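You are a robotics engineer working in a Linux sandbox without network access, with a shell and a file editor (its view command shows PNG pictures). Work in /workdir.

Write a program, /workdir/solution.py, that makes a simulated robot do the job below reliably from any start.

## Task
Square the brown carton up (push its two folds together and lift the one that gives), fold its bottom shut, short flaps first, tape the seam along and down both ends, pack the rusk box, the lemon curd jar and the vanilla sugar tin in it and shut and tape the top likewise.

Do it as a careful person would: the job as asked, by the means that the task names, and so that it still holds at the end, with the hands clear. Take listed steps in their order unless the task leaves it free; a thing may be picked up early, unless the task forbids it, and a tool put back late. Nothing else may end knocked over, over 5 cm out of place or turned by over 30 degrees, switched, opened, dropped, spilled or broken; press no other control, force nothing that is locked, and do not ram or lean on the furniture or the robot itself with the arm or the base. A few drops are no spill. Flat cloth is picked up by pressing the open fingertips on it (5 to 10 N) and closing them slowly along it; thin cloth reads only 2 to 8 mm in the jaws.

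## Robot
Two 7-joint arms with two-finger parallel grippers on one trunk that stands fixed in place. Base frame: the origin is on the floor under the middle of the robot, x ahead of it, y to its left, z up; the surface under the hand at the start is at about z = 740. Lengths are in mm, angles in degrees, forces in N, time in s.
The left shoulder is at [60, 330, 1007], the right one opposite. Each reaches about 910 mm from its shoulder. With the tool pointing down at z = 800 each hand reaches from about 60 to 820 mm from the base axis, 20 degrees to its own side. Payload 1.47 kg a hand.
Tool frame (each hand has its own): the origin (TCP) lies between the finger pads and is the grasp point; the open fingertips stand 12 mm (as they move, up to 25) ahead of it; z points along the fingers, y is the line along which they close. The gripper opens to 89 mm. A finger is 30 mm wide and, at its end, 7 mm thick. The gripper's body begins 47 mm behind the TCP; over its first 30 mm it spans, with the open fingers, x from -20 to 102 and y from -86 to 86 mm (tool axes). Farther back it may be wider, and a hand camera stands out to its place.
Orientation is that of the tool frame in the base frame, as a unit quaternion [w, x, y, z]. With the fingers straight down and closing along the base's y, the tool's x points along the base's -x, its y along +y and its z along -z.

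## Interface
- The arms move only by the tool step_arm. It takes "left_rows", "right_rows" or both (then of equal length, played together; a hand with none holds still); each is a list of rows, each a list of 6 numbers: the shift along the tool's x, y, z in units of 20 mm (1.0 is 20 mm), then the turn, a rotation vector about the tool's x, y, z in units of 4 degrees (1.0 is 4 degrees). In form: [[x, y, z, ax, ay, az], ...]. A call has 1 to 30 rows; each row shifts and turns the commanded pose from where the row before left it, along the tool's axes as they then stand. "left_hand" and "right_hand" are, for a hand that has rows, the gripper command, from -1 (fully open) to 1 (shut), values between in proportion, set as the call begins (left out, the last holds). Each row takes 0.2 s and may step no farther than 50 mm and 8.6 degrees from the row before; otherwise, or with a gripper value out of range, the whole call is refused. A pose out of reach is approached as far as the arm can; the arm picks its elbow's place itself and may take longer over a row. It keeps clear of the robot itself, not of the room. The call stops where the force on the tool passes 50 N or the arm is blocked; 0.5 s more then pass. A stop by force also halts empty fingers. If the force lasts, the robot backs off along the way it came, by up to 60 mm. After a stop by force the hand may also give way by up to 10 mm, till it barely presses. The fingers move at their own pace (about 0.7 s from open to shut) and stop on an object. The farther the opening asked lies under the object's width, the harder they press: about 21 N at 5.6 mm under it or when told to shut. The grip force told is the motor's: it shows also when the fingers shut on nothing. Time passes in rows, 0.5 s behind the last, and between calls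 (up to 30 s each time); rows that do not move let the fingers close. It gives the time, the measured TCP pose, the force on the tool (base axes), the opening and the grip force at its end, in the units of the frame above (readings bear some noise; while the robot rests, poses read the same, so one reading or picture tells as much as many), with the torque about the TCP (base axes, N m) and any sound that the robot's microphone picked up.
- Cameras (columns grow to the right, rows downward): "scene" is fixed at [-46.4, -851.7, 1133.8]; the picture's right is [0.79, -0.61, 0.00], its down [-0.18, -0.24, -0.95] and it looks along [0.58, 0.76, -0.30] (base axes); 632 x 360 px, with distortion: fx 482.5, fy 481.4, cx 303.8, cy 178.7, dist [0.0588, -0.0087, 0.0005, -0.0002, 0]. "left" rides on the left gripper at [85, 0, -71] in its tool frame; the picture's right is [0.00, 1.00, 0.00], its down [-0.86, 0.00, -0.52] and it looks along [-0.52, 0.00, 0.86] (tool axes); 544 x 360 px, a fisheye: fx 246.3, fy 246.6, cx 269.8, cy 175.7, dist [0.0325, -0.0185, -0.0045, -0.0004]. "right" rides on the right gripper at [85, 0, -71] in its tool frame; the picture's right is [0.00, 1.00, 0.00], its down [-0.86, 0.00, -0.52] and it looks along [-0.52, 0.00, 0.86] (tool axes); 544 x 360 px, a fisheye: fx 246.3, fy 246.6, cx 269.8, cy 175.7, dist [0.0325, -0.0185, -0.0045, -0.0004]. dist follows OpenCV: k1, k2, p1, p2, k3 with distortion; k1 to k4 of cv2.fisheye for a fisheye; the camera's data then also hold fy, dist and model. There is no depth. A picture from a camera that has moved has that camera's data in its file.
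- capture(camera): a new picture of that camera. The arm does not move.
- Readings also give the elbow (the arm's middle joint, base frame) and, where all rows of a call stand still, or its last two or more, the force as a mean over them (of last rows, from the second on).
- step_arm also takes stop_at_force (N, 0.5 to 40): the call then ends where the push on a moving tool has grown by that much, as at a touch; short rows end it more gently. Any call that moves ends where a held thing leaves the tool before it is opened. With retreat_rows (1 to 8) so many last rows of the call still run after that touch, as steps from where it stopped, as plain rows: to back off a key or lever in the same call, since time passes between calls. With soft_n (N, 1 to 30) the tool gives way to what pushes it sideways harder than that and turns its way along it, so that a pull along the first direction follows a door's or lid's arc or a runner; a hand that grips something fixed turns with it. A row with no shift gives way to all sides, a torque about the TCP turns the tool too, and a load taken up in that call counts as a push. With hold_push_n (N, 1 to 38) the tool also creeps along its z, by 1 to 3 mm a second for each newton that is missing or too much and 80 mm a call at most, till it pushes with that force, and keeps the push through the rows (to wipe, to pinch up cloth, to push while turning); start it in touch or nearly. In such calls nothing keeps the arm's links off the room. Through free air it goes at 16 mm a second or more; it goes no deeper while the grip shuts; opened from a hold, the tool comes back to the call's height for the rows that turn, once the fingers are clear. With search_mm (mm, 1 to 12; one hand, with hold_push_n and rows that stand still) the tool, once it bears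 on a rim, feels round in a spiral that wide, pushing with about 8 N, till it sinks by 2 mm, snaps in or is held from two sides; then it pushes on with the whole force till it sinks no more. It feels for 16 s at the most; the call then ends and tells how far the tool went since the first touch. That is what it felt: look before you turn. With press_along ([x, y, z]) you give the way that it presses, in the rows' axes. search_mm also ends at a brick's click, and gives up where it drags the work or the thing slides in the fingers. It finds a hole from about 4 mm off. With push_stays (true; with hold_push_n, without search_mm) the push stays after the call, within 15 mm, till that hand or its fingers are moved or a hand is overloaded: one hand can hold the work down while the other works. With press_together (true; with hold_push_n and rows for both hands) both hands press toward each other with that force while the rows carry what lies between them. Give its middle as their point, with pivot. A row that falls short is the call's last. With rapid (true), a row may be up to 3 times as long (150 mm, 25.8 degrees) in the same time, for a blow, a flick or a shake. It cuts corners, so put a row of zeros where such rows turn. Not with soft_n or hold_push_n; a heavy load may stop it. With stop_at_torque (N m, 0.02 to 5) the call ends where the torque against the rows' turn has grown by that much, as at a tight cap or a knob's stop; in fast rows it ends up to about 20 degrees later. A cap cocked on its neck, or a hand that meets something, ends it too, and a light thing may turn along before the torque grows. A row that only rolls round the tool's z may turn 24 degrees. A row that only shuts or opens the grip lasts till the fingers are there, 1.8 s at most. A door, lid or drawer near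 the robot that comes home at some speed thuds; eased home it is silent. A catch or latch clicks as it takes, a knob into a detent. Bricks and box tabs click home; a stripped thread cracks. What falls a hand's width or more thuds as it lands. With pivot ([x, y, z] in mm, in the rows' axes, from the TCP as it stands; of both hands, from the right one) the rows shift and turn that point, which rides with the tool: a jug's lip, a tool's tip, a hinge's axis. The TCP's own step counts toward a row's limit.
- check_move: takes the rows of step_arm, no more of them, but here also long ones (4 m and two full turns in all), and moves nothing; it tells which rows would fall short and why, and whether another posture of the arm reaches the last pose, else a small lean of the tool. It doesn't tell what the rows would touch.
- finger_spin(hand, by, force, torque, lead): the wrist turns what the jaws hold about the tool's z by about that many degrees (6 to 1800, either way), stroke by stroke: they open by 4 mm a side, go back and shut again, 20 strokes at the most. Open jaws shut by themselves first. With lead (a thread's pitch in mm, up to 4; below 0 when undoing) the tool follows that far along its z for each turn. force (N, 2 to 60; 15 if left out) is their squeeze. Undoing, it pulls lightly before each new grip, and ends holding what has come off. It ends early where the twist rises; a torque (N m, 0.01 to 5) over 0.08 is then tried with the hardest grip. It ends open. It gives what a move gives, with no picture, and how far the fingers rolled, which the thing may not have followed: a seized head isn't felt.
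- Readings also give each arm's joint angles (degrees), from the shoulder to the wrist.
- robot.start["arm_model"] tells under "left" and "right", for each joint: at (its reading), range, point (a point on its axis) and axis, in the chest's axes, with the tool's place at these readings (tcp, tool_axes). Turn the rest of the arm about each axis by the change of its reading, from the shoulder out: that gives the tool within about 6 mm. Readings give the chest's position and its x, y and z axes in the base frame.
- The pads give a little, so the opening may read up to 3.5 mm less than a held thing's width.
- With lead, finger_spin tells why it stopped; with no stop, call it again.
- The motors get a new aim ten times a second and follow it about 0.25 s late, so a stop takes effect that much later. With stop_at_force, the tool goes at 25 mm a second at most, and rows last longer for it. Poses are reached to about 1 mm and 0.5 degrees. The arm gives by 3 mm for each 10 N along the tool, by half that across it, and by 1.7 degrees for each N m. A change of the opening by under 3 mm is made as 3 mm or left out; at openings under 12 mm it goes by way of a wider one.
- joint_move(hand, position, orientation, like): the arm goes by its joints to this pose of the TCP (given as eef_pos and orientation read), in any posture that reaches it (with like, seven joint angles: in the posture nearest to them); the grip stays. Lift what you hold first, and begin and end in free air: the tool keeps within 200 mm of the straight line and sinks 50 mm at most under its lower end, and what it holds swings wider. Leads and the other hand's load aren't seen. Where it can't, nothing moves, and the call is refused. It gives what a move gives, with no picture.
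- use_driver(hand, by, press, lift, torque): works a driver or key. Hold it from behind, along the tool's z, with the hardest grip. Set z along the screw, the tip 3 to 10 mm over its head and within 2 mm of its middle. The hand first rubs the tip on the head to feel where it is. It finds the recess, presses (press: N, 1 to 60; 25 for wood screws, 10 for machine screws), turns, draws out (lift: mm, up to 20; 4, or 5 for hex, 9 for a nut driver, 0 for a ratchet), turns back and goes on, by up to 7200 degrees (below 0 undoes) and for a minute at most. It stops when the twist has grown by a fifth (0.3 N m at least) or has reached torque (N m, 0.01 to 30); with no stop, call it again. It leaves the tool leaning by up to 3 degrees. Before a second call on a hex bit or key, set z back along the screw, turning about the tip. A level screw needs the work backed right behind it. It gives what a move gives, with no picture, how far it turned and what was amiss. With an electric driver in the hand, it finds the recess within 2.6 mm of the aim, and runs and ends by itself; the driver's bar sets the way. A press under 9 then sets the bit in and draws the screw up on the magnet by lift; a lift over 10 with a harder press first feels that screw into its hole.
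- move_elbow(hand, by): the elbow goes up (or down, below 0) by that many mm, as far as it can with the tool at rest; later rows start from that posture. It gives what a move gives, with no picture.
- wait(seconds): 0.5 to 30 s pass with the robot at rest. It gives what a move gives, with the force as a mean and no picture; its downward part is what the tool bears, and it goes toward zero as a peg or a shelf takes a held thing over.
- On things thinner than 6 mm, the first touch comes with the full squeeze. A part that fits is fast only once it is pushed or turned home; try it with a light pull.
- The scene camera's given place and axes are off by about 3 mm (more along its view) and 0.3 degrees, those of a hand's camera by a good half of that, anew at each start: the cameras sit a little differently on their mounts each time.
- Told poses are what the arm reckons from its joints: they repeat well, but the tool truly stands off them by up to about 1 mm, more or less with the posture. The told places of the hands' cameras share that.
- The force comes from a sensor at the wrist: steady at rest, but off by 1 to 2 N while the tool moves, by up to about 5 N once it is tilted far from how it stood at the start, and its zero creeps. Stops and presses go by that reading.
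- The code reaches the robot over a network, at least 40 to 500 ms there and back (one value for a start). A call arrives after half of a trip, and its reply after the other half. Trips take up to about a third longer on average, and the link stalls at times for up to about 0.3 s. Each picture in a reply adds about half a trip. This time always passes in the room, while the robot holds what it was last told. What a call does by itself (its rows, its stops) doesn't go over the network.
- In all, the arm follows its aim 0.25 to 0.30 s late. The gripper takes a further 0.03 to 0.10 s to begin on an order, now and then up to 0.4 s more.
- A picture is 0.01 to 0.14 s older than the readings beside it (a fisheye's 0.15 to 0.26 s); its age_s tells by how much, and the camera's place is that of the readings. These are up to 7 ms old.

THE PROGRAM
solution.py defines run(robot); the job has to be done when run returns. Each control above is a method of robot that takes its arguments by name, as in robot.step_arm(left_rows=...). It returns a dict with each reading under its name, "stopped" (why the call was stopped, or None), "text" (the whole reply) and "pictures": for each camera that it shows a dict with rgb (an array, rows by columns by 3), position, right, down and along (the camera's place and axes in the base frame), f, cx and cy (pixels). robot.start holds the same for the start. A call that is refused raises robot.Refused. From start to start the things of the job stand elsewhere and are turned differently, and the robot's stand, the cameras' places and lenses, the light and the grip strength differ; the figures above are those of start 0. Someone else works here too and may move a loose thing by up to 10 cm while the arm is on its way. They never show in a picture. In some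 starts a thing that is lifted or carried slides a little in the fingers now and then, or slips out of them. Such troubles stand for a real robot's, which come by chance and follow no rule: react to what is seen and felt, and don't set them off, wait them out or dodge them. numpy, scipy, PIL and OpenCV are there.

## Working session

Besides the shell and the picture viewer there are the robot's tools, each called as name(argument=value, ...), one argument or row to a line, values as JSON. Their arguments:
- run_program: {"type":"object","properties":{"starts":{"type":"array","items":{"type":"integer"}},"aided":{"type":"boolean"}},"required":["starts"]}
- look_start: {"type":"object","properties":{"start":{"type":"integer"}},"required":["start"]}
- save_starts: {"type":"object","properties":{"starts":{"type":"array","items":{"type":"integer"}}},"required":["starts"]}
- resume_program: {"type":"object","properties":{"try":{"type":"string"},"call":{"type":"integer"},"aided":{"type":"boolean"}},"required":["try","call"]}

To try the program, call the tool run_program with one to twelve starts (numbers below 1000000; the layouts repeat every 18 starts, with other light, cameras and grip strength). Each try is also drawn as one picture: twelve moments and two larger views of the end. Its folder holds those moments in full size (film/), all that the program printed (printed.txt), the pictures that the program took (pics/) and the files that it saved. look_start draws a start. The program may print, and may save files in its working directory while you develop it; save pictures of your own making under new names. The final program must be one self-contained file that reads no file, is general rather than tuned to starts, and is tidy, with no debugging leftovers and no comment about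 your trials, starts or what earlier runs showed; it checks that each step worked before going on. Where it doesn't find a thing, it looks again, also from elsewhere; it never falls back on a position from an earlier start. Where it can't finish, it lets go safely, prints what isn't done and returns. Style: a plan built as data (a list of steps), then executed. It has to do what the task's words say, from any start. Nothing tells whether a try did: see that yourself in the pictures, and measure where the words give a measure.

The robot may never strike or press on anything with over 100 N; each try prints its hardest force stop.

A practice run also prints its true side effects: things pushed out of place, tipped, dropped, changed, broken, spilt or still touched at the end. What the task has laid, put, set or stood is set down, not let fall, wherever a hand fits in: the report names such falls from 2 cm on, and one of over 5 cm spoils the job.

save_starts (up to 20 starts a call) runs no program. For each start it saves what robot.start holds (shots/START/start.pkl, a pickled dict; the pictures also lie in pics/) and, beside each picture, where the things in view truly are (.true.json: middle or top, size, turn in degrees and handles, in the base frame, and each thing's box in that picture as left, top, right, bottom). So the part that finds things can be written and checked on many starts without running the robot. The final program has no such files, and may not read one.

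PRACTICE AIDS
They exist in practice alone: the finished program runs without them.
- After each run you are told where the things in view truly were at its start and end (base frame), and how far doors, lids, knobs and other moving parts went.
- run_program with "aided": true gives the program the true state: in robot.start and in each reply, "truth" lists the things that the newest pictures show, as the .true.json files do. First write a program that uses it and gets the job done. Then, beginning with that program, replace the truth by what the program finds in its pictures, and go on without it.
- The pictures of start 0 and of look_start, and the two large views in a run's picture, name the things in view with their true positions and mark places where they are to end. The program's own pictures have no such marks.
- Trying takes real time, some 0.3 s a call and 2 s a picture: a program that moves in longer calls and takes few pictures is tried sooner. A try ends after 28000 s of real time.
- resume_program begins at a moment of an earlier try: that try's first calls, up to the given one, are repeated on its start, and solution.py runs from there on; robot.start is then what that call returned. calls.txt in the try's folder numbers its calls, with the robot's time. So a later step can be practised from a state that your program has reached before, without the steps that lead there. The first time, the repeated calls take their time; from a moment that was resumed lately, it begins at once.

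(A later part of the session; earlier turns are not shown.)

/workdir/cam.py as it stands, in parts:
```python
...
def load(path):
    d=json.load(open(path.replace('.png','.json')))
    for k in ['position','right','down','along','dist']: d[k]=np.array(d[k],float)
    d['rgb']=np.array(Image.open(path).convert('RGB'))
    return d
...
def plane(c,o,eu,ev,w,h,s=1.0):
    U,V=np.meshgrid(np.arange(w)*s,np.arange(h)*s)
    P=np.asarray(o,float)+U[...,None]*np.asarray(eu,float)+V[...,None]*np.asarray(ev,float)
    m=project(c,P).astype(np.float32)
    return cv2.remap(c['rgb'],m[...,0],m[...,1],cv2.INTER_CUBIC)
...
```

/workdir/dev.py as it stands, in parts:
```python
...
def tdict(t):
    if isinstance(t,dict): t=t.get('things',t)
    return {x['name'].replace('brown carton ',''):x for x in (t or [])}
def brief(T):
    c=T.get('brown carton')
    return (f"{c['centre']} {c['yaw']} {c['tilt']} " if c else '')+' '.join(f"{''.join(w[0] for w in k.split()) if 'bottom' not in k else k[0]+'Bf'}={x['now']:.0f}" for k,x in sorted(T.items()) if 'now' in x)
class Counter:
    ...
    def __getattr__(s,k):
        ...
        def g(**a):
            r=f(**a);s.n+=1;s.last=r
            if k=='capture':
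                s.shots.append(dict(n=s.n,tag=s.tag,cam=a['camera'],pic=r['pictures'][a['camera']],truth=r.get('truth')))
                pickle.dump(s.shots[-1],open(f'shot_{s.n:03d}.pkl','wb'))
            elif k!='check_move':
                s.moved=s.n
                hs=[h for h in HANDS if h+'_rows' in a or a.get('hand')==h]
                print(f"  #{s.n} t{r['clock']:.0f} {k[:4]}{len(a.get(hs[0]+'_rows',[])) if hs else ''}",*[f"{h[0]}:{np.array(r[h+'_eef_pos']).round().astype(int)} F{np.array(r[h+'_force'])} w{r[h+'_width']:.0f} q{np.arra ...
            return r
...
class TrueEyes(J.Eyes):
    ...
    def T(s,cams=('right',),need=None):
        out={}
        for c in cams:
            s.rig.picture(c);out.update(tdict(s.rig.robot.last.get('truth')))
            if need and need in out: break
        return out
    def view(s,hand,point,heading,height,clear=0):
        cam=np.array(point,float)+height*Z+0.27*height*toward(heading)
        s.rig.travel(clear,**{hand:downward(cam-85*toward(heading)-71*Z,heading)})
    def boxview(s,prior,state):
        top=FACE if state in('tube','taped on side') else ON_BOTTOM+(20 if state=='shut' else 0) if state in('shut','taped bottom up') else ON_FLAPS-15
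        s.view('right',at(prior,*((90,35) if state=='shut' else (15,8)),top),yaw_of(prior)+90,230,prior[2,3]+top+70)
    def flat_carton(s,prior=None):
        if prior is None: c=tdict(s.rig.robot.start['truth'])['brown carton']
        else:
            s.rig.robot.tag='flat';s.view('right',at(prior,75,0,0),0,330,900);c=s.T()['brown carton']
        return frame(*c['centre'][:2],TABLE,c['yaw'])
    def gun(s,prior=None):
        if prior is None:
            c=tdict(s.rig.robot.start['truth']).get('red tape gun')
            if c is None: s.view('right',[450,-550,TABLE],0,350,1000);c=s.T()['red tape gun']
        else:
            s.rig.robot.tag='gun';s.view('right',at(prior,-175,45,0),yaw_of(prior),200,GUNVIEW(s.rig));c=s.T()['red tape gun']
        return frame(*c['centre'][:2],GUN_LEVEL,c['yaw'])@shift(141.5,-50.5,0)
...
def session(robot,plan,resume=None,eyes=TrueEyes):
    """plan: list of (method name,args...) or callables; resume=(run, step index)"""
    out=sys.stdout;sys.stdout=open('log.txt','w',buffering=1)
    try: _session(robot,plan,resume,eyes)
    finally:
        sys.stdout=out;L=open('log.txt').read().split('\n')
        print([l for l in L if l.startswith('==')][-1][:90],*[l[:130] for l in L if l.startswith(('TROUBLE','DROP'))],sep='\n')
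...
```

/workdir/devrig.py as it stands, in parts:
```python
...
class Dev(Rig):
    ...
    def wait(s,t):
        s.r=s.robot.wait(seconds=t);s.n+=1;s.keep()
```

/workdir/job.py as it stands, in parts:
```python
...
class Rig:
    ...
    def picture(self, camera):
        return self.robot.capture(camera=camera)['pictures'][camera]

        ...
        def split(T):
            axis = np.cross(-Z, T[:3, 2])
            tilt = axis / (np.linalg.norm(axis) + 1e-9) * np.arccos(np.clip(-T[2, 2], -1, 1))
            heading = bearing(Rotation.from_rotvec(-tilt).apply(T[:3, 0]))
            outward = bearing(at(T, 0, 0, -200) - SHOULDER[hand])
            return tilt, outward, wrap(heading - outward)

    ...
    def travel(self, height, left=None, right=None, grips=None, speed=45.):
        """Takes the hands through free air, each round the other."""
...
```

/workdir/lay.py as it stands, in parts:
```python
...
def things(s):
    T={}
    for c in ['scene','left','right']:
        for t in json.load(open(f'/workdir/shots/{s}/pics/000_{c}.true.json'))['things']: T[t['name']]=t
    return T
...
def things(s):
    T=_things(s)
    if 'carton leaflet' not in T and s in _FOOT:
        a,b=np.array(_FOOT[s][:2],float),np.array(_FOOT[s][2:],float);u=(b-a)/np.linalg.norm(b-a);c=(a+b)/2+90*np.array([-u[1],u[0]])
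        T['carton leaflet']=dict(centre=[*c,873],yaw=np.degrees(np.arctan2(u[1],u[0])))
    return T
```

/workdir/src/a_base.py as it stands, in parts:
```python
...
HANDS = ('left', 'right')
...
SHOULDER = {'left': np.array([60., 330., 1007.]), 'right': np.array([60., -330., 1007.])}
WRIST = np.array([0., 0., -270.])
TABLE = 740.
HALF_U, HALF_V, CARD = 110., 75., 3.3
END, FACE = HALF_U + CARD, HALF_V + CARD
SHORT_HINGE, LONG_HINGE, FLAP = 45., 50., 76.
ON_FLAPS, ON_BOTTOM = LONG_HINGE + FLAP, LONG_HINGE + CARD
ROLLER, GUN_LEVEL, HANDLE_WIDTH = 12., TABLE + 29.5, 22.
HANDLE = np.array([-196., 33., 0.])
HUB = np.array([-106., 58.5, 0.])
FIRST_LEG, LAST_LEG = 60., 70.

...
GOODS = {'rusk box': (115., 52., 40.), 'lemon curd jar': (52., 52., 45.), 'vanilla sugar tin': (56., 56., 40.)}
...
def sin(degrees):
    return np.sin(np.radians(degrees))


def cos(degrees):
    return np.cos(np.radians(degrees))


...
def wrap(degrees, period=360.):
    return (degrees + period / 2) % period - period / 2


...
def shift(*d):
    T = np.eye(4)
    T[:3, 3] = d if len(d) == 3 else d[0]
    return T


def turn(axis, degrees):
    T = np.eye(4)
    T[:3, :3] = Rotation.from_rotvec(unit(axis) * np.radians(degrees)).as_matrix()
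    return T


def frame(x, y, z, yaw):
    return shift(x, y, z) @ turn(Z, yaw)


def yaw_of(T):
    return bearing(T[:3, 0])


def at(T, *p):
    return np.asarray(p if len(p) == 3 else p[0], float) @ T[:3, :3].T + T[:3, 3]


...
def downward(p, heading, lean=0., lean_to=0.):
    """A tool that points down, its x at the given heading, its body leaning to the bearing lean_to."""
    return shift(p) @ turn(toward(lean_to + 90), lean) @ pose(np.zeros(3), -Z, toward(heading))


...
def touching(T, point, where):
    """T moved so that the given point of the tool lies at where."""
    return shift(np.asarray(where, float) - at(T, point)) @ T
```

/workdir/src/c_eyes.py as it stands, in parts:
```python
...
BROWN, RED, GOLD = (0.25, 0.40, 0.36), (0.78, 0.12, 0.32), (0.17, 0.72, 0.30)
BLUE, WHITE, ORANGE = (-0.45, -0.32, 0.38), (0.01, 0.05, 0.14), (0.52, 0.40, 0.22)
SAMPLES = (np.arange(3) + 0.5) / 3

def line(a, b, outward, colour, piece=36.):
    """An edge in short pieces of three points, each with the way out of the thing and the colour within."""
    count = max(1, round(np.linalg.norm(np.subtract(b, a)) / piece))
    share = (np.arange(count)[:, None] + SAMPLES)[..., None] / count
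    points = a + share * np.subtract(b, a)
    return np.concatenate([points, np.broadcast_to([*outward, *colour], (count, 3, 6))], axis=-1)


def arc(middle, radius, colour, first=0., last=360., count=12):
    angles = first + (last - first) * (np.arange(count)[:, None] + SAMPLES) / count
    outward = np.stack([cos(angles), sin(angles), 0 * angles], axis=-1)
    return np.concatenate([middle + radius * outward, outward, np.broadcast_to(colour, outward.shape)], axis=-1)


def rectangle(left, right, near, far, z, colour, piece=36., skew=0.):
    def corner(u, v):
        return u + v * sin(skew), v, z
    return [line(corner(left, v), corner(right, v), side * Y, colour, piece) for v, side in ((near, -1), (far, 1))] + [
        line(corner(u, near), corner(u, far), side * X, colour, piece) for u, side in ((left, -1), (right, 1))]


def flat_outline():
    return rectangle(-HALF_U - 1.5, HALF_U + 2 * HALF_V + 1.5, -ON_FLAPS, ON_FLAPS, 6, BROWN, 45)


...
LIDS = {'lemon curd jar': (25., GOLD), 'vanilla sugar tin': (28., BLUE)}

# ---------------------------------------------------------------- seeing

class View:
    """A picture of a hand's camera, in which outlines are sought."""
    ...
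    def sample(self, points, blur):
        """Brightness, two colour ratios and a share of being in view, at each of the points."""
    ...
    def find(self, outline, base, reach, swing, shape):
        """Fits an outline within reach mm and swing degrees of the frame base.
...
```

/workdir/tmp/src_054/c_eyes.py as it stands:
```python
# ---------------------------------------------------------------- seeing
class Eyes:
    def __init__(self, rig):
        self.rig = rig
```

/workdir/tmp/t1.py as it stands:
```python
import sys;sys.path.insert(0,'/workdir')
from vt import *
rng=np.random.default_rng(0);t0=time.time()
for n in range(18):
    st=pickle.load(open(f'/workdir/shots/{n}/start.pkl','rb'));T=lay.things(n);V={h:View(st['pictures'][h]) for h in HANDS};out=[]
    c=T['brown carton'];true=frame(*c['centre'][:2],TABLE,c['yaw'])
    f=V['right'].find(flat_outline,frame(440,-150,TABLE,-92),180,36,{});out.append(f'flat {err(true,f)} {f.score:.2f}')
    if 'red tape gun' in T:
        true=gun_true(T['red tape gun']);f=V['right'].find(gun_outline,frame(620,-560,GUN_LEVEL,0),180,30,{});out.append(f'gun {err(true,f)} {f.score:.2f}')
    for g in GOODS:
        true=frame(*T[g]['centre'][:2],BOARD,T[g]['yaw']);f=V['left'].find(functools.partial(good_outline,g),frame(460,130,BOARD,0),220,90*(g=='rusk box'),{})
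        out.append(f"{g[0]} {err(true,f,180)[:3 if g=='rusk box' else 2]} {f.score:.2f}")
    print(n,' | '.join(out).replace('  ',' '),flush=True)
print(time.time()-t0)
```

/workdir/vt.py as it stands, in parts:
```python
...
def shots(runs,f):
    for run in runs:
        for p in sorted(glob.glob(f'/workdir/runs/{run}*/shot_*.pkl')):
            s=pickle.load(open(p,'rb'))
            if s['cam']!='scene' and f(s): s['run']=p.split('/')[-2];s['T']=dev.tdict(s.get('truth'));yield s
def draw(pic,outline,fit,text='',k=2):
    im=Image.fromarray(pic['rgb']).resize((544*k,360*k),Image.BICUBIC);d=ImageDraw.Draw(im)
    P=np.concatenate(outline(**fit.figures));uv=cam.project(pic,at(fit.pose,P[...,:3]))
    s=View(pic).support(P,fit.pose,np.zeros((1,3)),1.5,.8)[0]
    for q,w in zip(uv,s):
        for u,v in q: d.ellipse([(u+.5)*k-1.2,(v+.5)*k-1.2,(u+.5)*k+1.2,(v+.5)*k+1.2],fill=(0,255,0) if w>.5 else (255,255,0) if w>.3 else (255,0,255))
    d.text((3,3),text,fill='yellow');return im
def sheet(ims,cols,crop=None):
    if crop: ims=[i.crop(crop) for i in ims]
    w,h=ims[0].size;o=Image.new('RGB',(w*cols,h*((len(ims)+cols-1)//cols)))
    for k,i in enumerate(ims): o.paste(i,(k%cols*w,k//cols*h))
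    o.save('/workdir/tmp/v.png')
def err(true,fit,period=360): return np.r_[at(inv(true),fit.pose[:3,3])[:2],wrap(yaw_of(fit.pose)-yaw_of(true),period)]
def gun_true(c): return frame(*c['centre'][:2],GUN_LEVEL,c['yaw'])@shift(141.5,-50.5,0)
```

```bash
cd /workdir
python - <<'E'
p='src/c_eyes.py';s=open(p).read()
a=s.index("def flat_outline():");b=s.index("# ---------------------------------------------------------------- seeing")
s=s[:a]+'''def flat_outline(angle=2.):
    """The carton lying on its front wall, its side walls raised by the angle."""
    left, z = -HALF_U + 2 * HALF_V * cos(angle), 3 + 2 * HALF_V * sin(angle)
    right = left + 2 * HALF_U
    edges = [line((u, -ON_FLAPS, h), (u, ON_FLAPS, h), side * X, BROWN, 42) for u, h, side in ((-HALF_U, 5, -1), (right + 2, z - 2, 1))]
    for side in (-1, 1):
        v = side * ON_FLAPS
        edges += [line((-HALF_U, v, 5), (left, v, z), side * Y, BROWN, 48), line((left, v, z), (right, v, z), side * Y, BROWN, 44)]
    return edges


def lying_outline(far):
    return rectangle(-END, END, -ON_FLAPS, far, FACE, BROWN)


def shut_outline(skew=0.):
    return rectangle(-END, END, -FACE, FACE, ON_BOTTOM - 1.5, BROWN, 26, skew)


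def open_outline(skew=0., left=0., right=0., long=0., uneven=0.):
    """The upper flaps of an upright carton, folded in by the given angles."""
    def on_short(side, radius, v):
        angle = left if side < 0 else right
        return (side * (HALF_U - radius * sin(angle) + CARD * cos(angle)) + v * sin(skew), v,
                SHORT_HINGE + radius * cos(angle) + CARD * sin(angle))

    def on_long(side, radius, u):
        angle = long + side * uneven
        return (u + side * HALF_V * sin(skew), side * (HALF_V - radius * sin(angle) + CARD * max(0, cos(2 * angle))),
                LONG_HINGE + radius * cos(angle))
    shorts_in, edges = max(left, right) > 30, []
    for side in (-1, 1):
        inward = -side if long > 25 else side
        edges.append(line(on_long(side, FLAP, -HALF_U), on_long(side, FLAP, HALF_U), inward * Y, BROWN))
        if abs(long) > 25:
            edges.append(line(on_long(side, 0, -HALF_U), on_long(side, 0, HALF_U), -inward * Y, BROWN))
        if abs(long) > 25 or shorts_in:
            edges += [line(on_long(side, 0, u * HALF_U), on_long(side, FLAP, u * HALF_U), u * X, BROWN) for u in (-1, 1)]
        if long > 25:
            continue
        edges.append(line(on_short(side, FLAP, -HALF_V), on_short(side, FLAP, HALF_V), (-side if shorts_in else side) * X, BROWN, 30))
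        if shorts_in:
            edges.append(line(*[(side * END + v * sin(skew), v, SHORT_HINGE) for v in (-HALF_V, HALF_V)], side * X, BROWN))
            edges += [line(on_short(side, 0, v * 74), on_short(side, FLAP, v * 74), v * Y, BROWN) for v in (-1, 1)]
    return edges


def tape_outline(end, aside=0.):
    """The edges of the tape down one end wall (end is -1 or 1) or along the seam (0)."""
    ends = ((end * END, ON_BOTTOM - 12), (end * END, ON_BOTTOM - 48)) if end else ((-HALF_U, ON_BOTTOM), (HALF_U, ON_BOTTOM))
    return [line(*[(u, aside + side * TAPE_WIDTH / 2, z) for u, z in ends], side * Y, AMBER, 18) for side in (-1, 1)]


def gun_outline(side=1, rise=0., pitch=0.):
    """The red hub and handle of the tape gun, with its open side up (1) or down (-1)."""
    hub = arc(HUB * [1, side, 1] + 26 * Z, 37, RED, *((0, 360, 12) if side > 0 else (-165, -15, 6)))
    middle = side * HANDLE[1]
    pieces = np.concatenate([hub] + rectangle(-295, -165, middle - HANDLE_WIDTH / 2, middle + HANDLE_WIDTH / 2, 14, RED, 22))
    pieces[..., :3] = at(shift(HANDLE + rise * Z) @ turn(Y, pitch) @ shift(-HANDLE), pieces[..., :3])
    return [pieces]


def good_outline(name, rise=0.):
    length, width, height = GOODS[name]
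    if name in LIDS:
        return [arc((height + rise) * Z, *LIDS[name])]
    return (rectangle(-length / 2, length / 2, -width / 2, width / 2, height + rise, ORANGE, 26)
            + rectangle(-47, 47, -19.5, 19.5, height + rise, WHITE, 20))


# what is looked for: its outline, the outline's own figures (first value, range), the point to look at,
# how far it may be turned, and the share of the outline that has to show
Sought = collections.namedtuple('Sought', 'name outline shape middle swing least')
SKEW = {'skew': (0, 5)}
CARTON = {
    'flat': Sought('flat carton', flat_outline, {}, (75, 0, 0), 40, 0.45),
    'tube': Sought('squared carton', functools.partial(lying_outline, ON_FLAPS), {}, (0, 0, FACE + 30), 24, 0.45),
    'on side': Sought('lying carton', functools.partial(lying_outline, ON_BOTTOM), {}, (0, -35, FACE), 24, 0.45),
    'open': Sought('open carton', open_outline, {'skew': (0, 10), 'long': (0, 14)}, (0, 0, ON_FLAPS - 20), 24, 0.45),
    'splayed': Sought('carton with spread flaps', open_outline, {**SKEW, 'long': (-52, 14), 'uneven': (0, 6)},
                      (0, 0, ON_FLAPS), 24, 0.45),
    'shorts in': Sought('carton with its short flaps in', open_outline,
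                        {'left': (72, 24), 'right': (72, 24), **SKEW, 'long': (0, 10), 'uneven': (0, 4)}, (0, 0, ON_FLAPS - 20), 24, 0.45),
    'ajar': Sought('carton with all flaps ajar', open_outline, {'long': (54, 16), 'uneven': (0, 6), **SKEW}, (0, 0, ON_FLAPS - 20), 24, 0.45),
    'held': Sought('shut carton', shut_outline, SKEW, (90, 20, ON_BOTTOM), 24, 0.3),
    'shut': Sought('shut carton', shut_outline, SKEW, (0, 0, ON_BOTTOM), 24, 0.45)}
GUNS = {side: Sought('tape gun', functools.partial(gun_outline, side), {}, (-180, 45 * side, 15), 180, 0.55) for side in (1, -1)}
WARES = {name: Sought(name, functools.partial(good_outline, name), {'rise': (0, 14)}, (0, 0, 20), 0 if name in LIDS else 90, 0.45)
         for name in GOODS}


'''+s[b:]
s=s.replace("SAMPLES = (np.arange(3) + 0.5) / 3","AMBER = (0.34, 0.58, 0.5)\nLIDS = {'lemon curd jar': (25., GOLD), 'vanilla sugar tin': (28., BLUE)}\nSAMPLES = (np.arange(3) + 0.5) / 3")
open(p,'w').write(s)
p='src/a_base.py';s=open(p).read()
s=s.replace("FIRST_LEG, LAST_LEG = 60., 70.","FIRST_LEG, LAST_LEG, TAPE_WIDTH = 60., 70., 48.")
s=s.replace("WRIST = np.array([0., 0., -270.])","WRIST, CAMERA = np.array([0., 0., -270.]), np.array([85., 0., -71.])")
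open(p,'w').write(s)
p='dev.py';s=open(p).read()
a=s.index("    def view(s,hand");b=s.index("    def flat_carton(s")
s=s[:a]+'''    def view(s,hand,point,heading,height,clear=0):
        s.rig.travel(clear,**{hand:touching(downward(np.zeros(3),heading,14,heading+180),CAMERA,np.array(point,float)+height*Z)})
        s.rig.reading=s.rig.robot.wait(seconds=0.5)
    def boxview(s,prior,state):
        k={'taped on side':'on side','bottom up':'open','bottom short':'shorts in','top short':'shorts in','shut':'held','taped bottom up':'shut'}.get(state,state)
        m=CARTON[k].middle;s.view('right',at(prior,m),yaw_of(prior)+90,300,prior[2,3]+m[2]+90)
'''+s[b:]
s=s.replace("at(prior,-175,45,0),yaw_of(prior),200,","at(prior,-180,45,15),yaw_of(prior),300,")
s=s.replace("            elif k!='check_move':","            elif k not in('check_move','wait'):")
open(p,'w').write(s)
E
./build.sh
cat > solution.py <<'E'
import sys; sys.path.insert(0,'/workdir')
from dev import *
def views(j):
    rig=j.rig;R=rig.robot;T=tdict(R.start['truth'])
    P=lambda p,h:touching(downward(np.zeros(3),0,14,180),CAMERA,np.array([*p,740.+h]))
    rig.travel(1030,P((460,150),430),P((450,-330),430));rig.reading=R.wait(seconds=.5)
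    R.tag='overview'
    for c in HANDS: rig.picture(c);T.update(tdict(R.last['truth']))
    c=T['brown carton'];F=frame(*c['centre'][:2],TABLE,c['yaw'])
    rig.travel(1000,left=P((430,330),330))
    R.tag='flat';j.eyes.view('right',at(F,75,0,0),c['yaw']+90,330);rig.picture('right')
    c=T['red tape gun'];G=frame(*c['centre'][:2],GUN_LEVEL,c['yaw'])@shift(141.5,-50.5,0)
    R.tag='gun';j.eyes.view('right',at(G,-180,45,15),c['yaw'],300);rig.picture('right')
    g=T['lemon curd jar']['centre'];R.tag='goods';j.eyes.view('left',[*g[:2],770],0,300);rig.picture('left')
def run(robot):
    session(robot,[views])
E
grep -n "truth" runs/054_start3/printed.txt | head -2
```

```text
(no output)
```

```bash
cd /workdir; cat > tmp/t2.py <<'E'
import sys;sys.path.insert(0,'/workdir')
from vt import *
rng=np.random.default_rng(0);ims=[]
K={'taped on side':'on side','bottom up':'open','bottom short':'shorts in','top short':'shorts in','shut':'held','taped bottom up':'shut'}
ZZ={'tube':FACE,'taped on side':FACE,'bottom up':ON_FLAPS,'bottom short':ON_FLAPS,'taped bottom up':ON_FLAPS}
def box_true(s,state):
    T=s['T'];c=T['brown carton'];yaw=-97+wrap(c['yaw']+97,180)
    z=c['centre'][2] if 45<c['tilt']<135 else TABLE+FACE
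    F=frame(*c['centre'][:2],z+(1.3 if z<800 else 0),yaw)
    if 45<c['tilt']<135:
        F=F@shift(0,76.6*(1 if z>830 else -1),0)
    return F
for s in shots(sys.argv[1:],lambda s:s['tag'].startswith('box') and s['cam']=='right'):
    state=s['tag'][4:];S=CARTON[K.get(state,state)]
    if 'brown carton' not in s['T']: continue
    true=box_true(s,state);prior=true@frame(*rng.uniform(-60,60,2),0,rng.uniform(-10,10));t0=time.time()
    f=View(s['pic']).find(S.outline,prior,100,S.swing,S.shape)
    fl=' '.join(w for w in dev.brief(s['T']).split() if '=' in w and (w.startswith('lw') or w[1:3]==('Bf' if true[2,3]>830 else 'tf')))
    print(s['run'][:3],s['n'],state,err(true,f),f'{f.score:.2f}',{k:round(float(v),1) for k,v in f.figures.items()},fl,f'{time.time()-t0:.1f}s'.replace("'",''))
    ims.append(draw(s['pic'],S.outline,f,f"{s['n']} {state}"))
sheet([ims[i] for i in (0,1,2,3,4,5,6,7,-4,-3,-2,-1)],3,(200,0,880,460))
E
python tmp/t2.py 054_start3
```

```text
054 56 tube [ 3.1 37.2 -0.2] 0.26 {} btf=0 ltf=0 lw=89 rtf=-0 0.5s
054 67 bottom up [-1.1  4.6 -0.1] 0.68 {'skew': -1.5, 'long': 0.9} bBf=0 fBf=0 lBf=0 lw=91 rBf=-0 0.6s
054 74 bottom short [1.9 3.2 0.7] 0.68 {'left': 69.2, 'right': 99.9, 'skew': 1.8, 'long': 0.6, 'uneven': -0.1} bBf=0 fBf=0 lBf=69 lw=87 rBf=94 1.9s
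054 89 shut [93.1 10.8  6.5] 0.35 {'skew': -7.4} bBf=88 fBf=90 lBf=90 lw=92 rBf=94 0.5s
054 128 taped bottom up [-0.   2.3 -0.6] 0.55 {'skew': -4.0} bBf=90 fBf=90 lBf=90 lw=92 rBf=94 0.6s
054 140 taped on side [-153.4   51.1    0.4] 0.36 {} ftf=0 ltf=0 lw=92 rtf=-0 0.4s
054 150 open [-2.7  4.9  0.7] 0.70 {'skew': 2.1, 'long': 1.8} btf=1 ftf=0 ltf=0 lw=92 rtf=-0 0.6s
054 159 splayed [-2.9  2.4  0.1] 0.40 {'skew': 1.2, 'long': -51.2, 'uneven': -3.4} btf=-52 ftf=-52 ltf=0 lw=92 rtf=-0 1.4s
054 174 splayed [-3.3  2.1  0.2] 0.42 {'skew': 2.0, 'long': -53.5, 'uneven': -5.6} btf=-52 ftf=-52 ltf=0 lw=92 rtf=-0 1.3s
054 189 splayed [-3.   2.4 -0.1] 0.38 {'skew': 1.6, 'long': -50.6, 'uneven': -8.0} btf=-52 ftf=-52 ltf=0 lw=92 rtf=-0 1.4s
054 198 splayed [-3.5  2.1  0.9] 0.37 {'skew': 3.6, 'long': -40.2, 'uneven': -2.2} btf=-52 ftf=-52 ltf=0 lw=92 rtf=-0 1.4s
054 209 splayed [-2.3  2.7  0.1] 0.37 {'skew': 1.0, 'long': -49.1, 'uneven': -8.8} btf=-52 ftf=-52 ltf=0 lw=92 rtf=-0 1.3s
054 222 splayed [-2.6  2.7  0.3] 0.37 {'skew': 1.8, 'long': -47.9, 'uneven': -4.3} btf=-52 ftf=-52 ltf=0 lw=92 rtf=-0 1.4s
054 230 open [-3.6 -0.4  0.3] 0.69 {'skew': 3.6, 'long': 3.4} btf=1 ftf=0 ltf=0 lw=92 rtf=-0 0.6s
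054 237 top short [-2.8  3.6 -1.1] 0.61 {'left': 60.2, 'right': 67.2, 'skew': 1.6, 'long': -1.1, 'uneven': 1.0} btf=1 ftf=0 ltf=62 lw=92 rtf=62 1.9s
054 252 shut [-4.4  3.  -0.1] 0.38 {'skew': 3.1} btf=90 ftf=88 ltf=90 lw=92 rtf=90 0.5s
```

View /workdir/tmp/v.png

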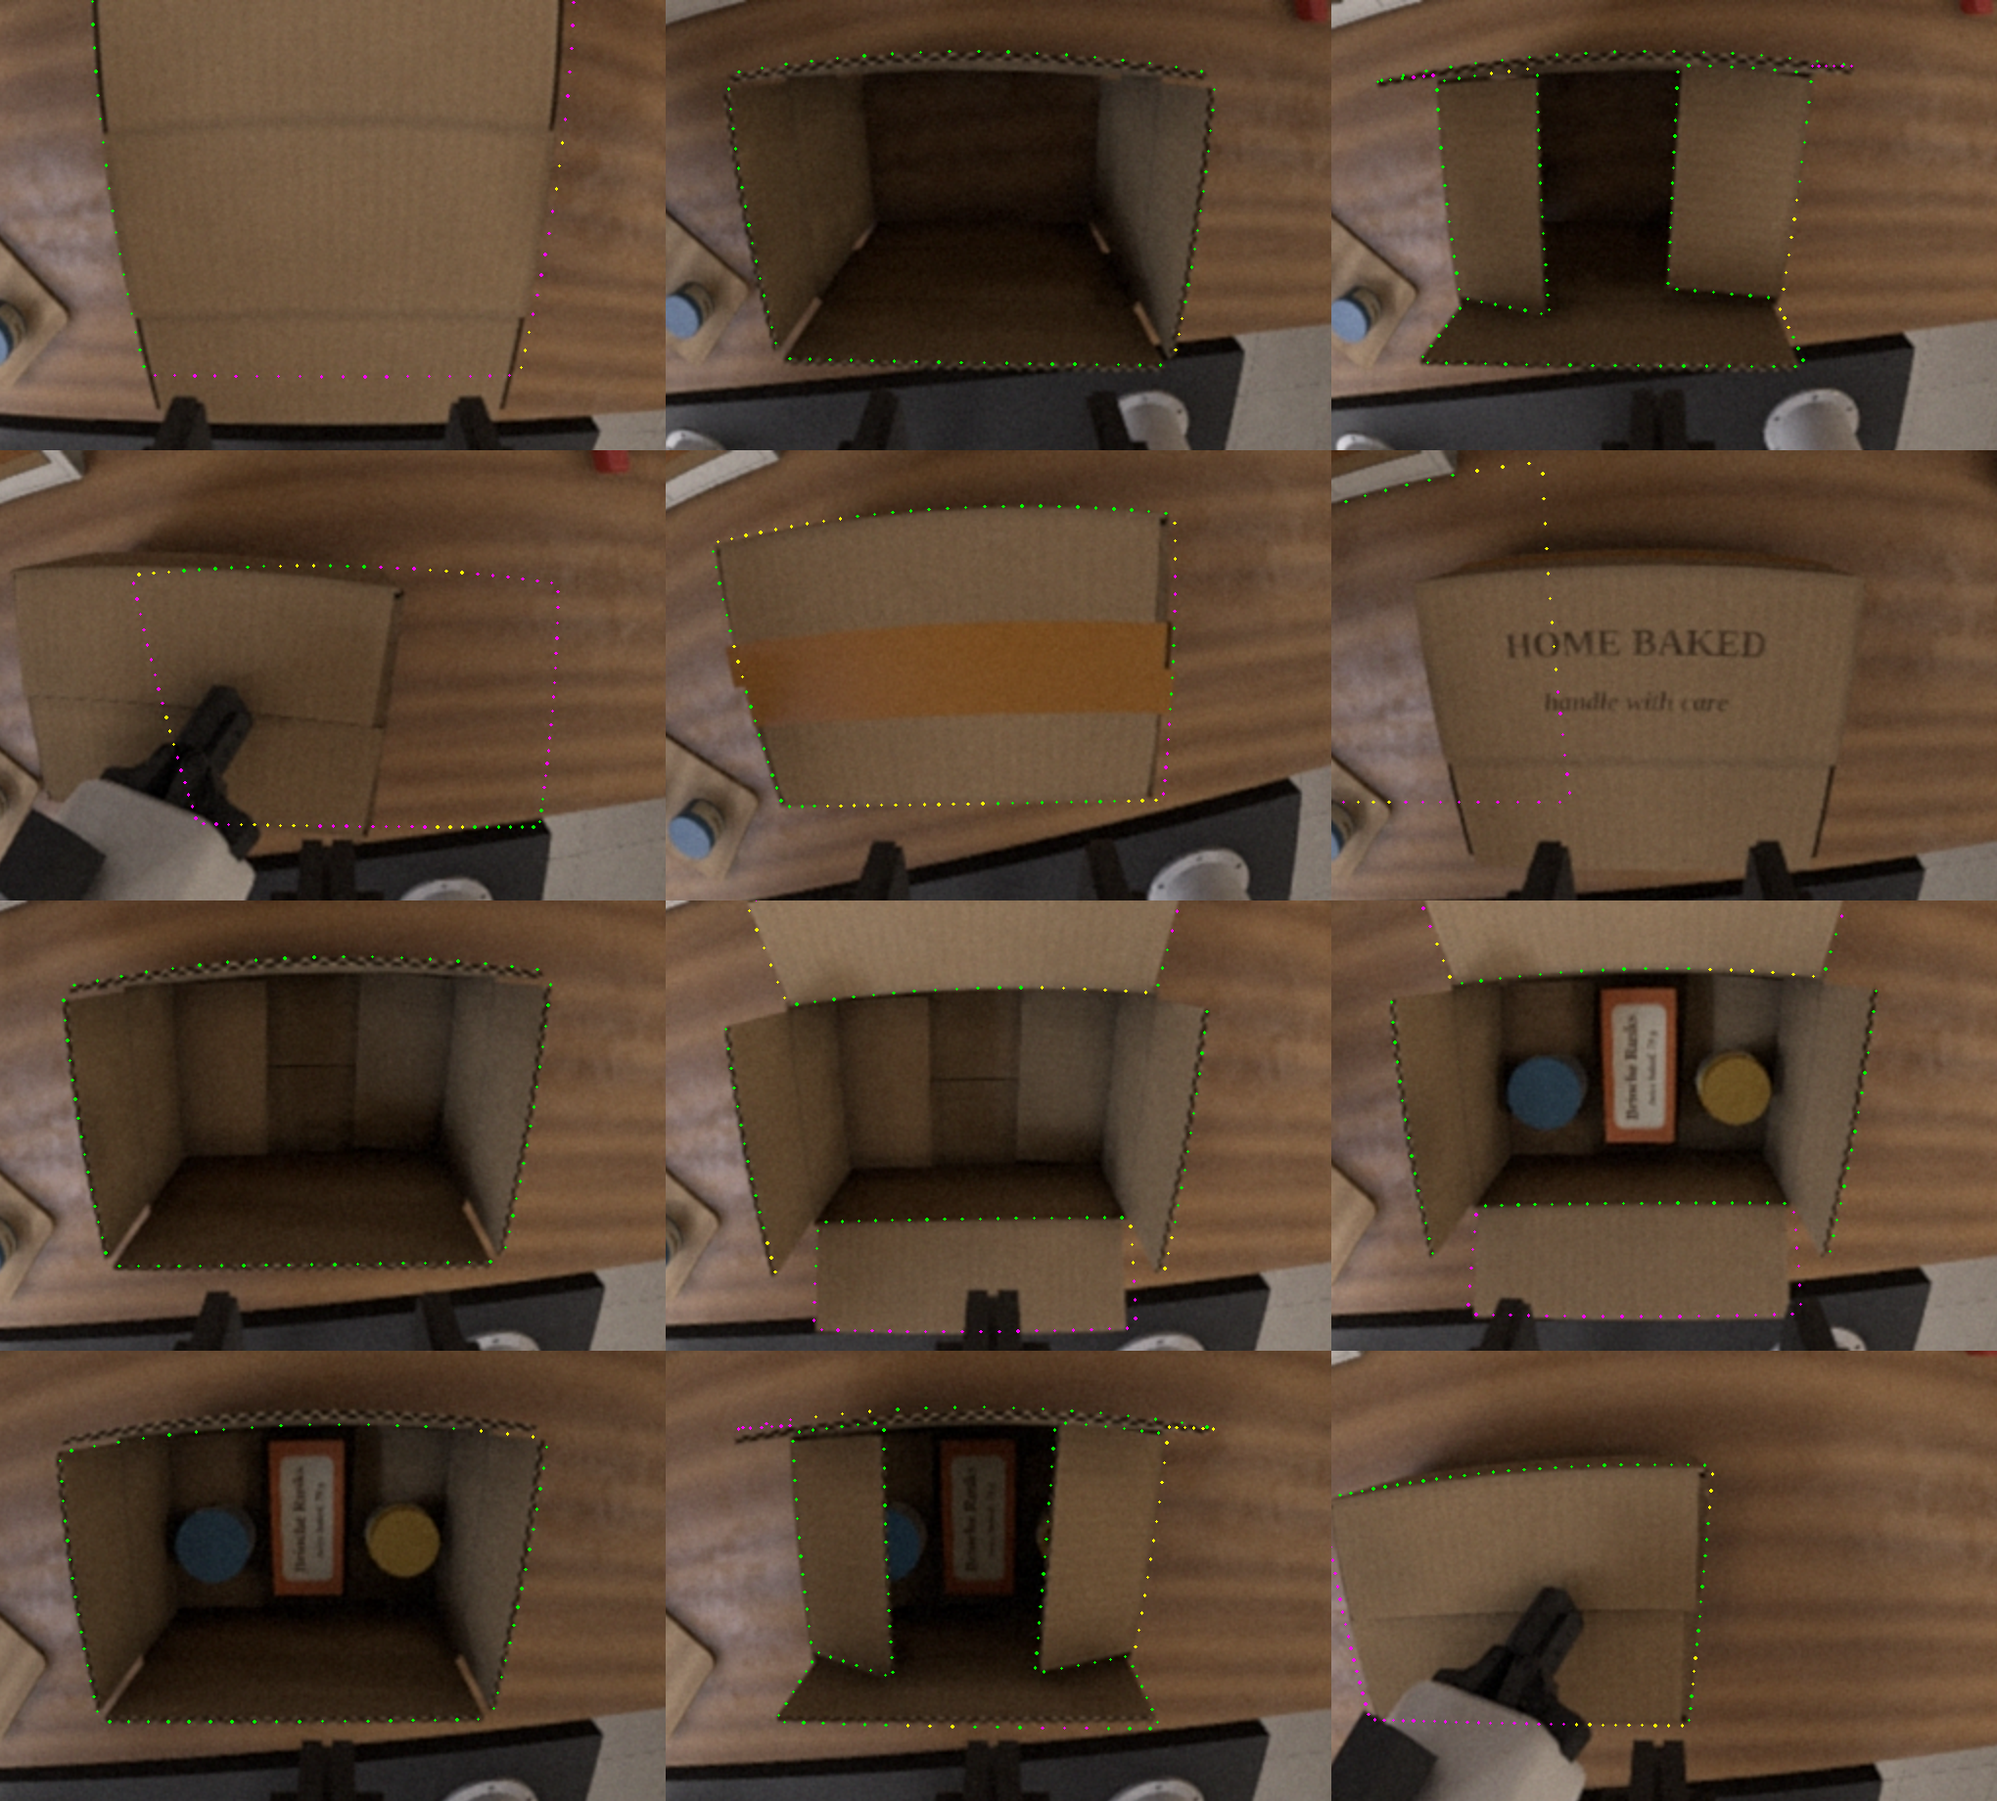

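```bash
cd /workdir; sed -i 's/^def gun_true/K={"taped on side":"on side","bottom up":"open","bottom short":"shorts in","top short":"shorts in","shut":"held","taped bottom up":"shut"}\ndef box_true(s):\n    c=s["T"]["brown carton"];up=45<c["tilt"]<135;z=c["centre"][2] if up else TABLE+FACE\n    F=frame(*c["centre"][:2],z+(1.3 if z<800 else 0),-97+wrap(c["yaw"]+97,180))\n    if up: return F@shift(0,76.6*(1 if z>830 else -1),0)\n    return F\ndef gun_true/' vt.py; cat > tmp/t3.py <<'E'
import sys;sys.path.insert(0,'/workdir')
from vt import *
import matplotlib;matplotlib.use('Agg');import matplotlib.pyplot as plt
E
python tmp/t3.py 2>&1 | tail -1; cat > tmp/t3.py <<'E'
import sys;sys.path.insert(0,'/workdir')
from vt import *
rows=[]
for s in shots(['054_start3','054_start16','048'],lambda s:s['tag'] in('box taped on side','box taped bottom up','box shut') and s['cam']=='right'):
    F=box_true(s);z=FACE if 'side' in s['tag'] else ON_BOTTOM
    V=View(s['pic']);u,v=np.meshgrid(np.arange(-140,140,.8),np.arange(100,-140,-.8));P=at(F,np.dstack([u,v,0*u+z]))
    f=V.sample(P,1.5);rgb=cam.plane(s['pic'],at(F,-140,100,z),F[:3,0],-F[:3,1],350,300,.8)
    cm=lambda x,a,b:cv2.applyColorMap(np.clip((x-a)/(b-a)*255,0,255).astype(np.uint8),cv2.COLORMAP_TURBO)[...,::-1]
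    ims=[np.clip(rgb*1.4,0,255).astype(np.uint8),cm(f[...,1],.05,.45).copy(),cm(f[...,1]-.75*f[...,2],-.15,.15).copy()]
    for im in ims:
        for a in(-113.3,113.3):
            for b in (78.3,-78.3,53.3,-126): cv2.circle(im,(round((a+140)/.8),round((100-b)/.8)),1,(255,255,255),-1)
    rows.append(np.vstack(ims));print(s['run'],s['n'],s['tag'])
Image.fromarray(np.hstack(rows[:6])).save('/workdir/tmp/v.png')
E
python tmp/t3.py | head -6
```

```text
ModuleNotFoundError: No module named 'matplotlib'
054_start3 89 box shut
054_start3 128 box taped bottom up
054_start3 140 box taped on side
054_start3 252 box shut
054_start16 89 box shut
054_start16 130 box taped bottom up
```

View /workdir/tmp/v.png

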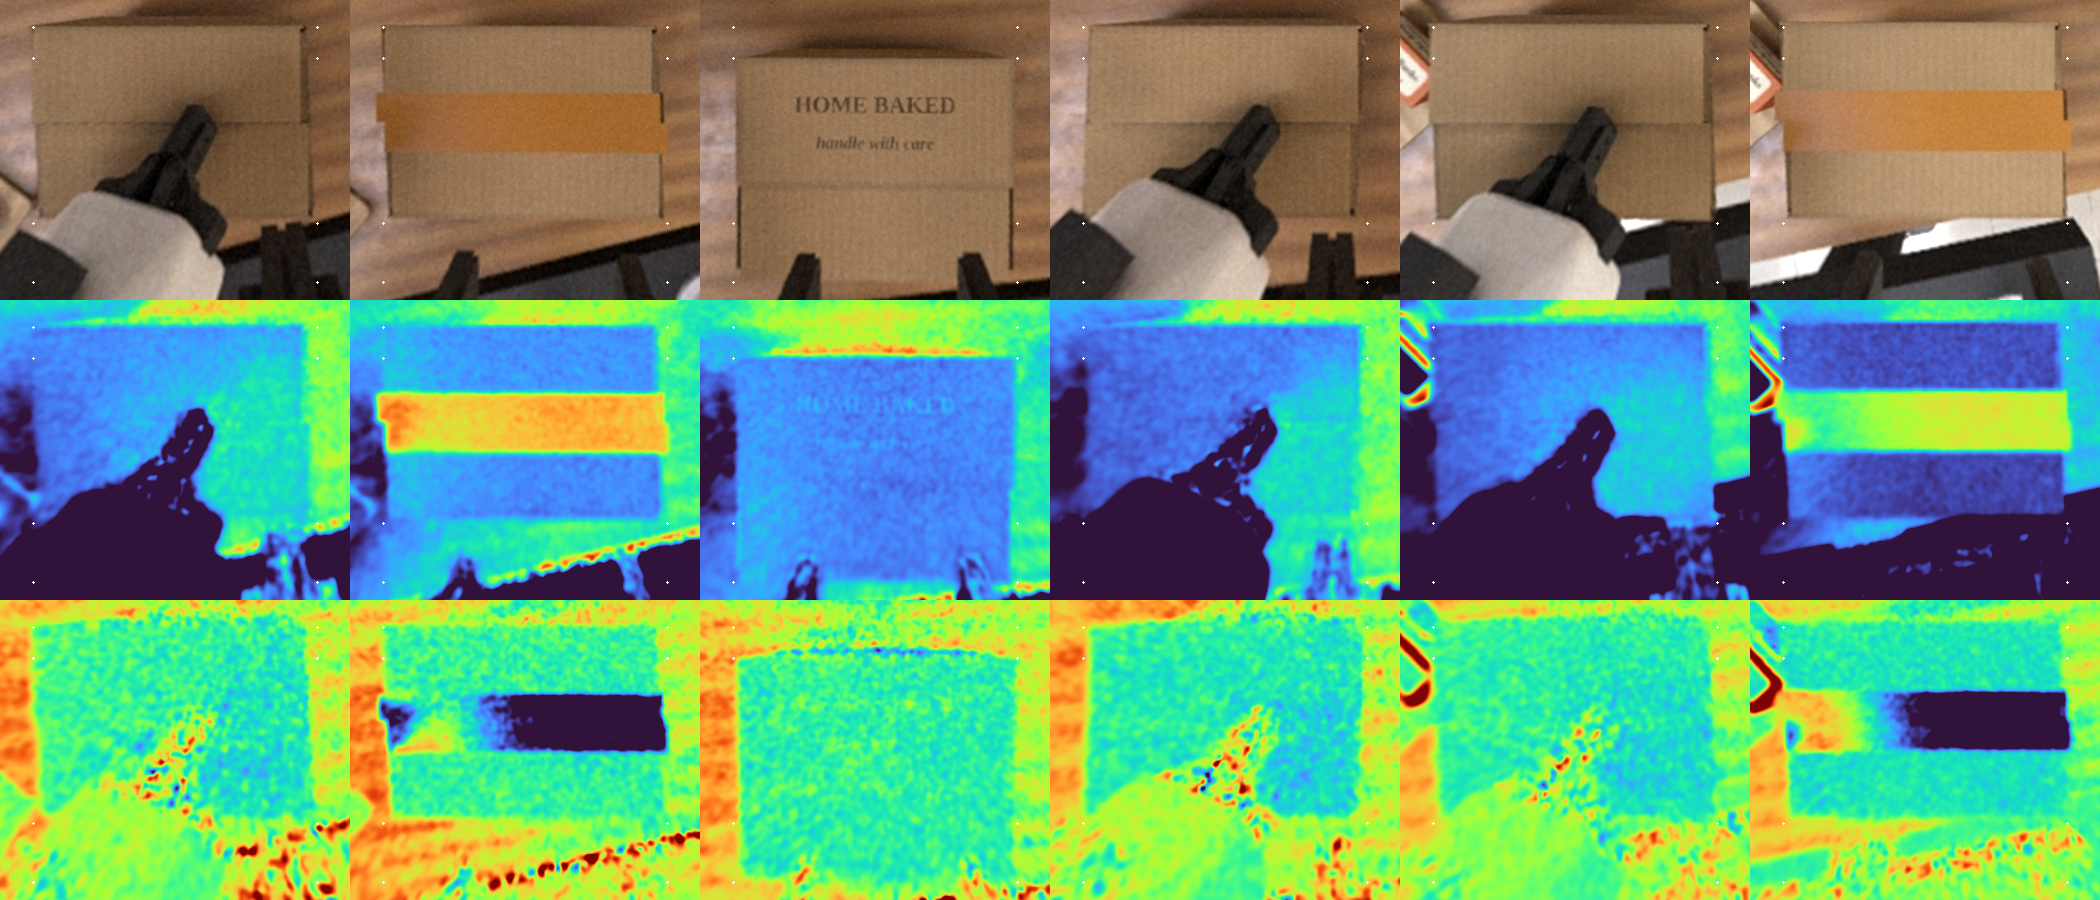

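```bash
cd /workdir; python - <<'E'
import pickle,numpy as np,cv2,cam,lay
from job import *
np.set_printoptions(precision=3,suppress=True,linewidth=200)
R=[]
for n in range(18):
    st=pickle.load(open(f'shots/{n}/start.pkl','rb'));T=lay.things(n)
    c_=T['brown carton'];F=frame(*c_['centre'][:2],746,c_['yaw'])
    for c in('left','right'):
        V=View(st['pictures'][c]);g=np.array([[u,v,0] for u in range(-90,250,10) for v in range(-100,110,10)])
        f=V.sample(at(F,g)[None],2.5)[0];f=f[f[:,3]>.99]
        g=np.array([[u,v,0] for u in range(-100,300,10) for v in (140,150,160)]);t=V.sample(at(F,g)[None],2.5)[0];t=t[(t[:,3]>.99)&(t[:,1]>.1)]
        if len(f)>100 and len(t)>20: R.append([*np.median(f[:,1:3],0),*np.median(t[:,1:3],0)])
R=np.array(R)
for k in (.6,.75,.9):
    h=R[:,0]-k*R[:,1];t=R[:,2]-k*R[:,3];print(k,np.percentile(h,[0,10,50,90,100]),np.percentile(t-h,[0,10,50,90,100]))
E
```

```text
0.6 [-0.016 -0.007  0.014  0.024  0.027] [0.027 0.029 0.037 0.049 0.054]
0.75 [-0.062 -0.046 -0.029 -0.021 -0.018] [0.015 0.017 0.025 0.036 0.043]
0.9 [-0.109 -0.088 -0.075 -0.063 -0.057] [-0.     0.002  0.014  0.023  0.032]
```

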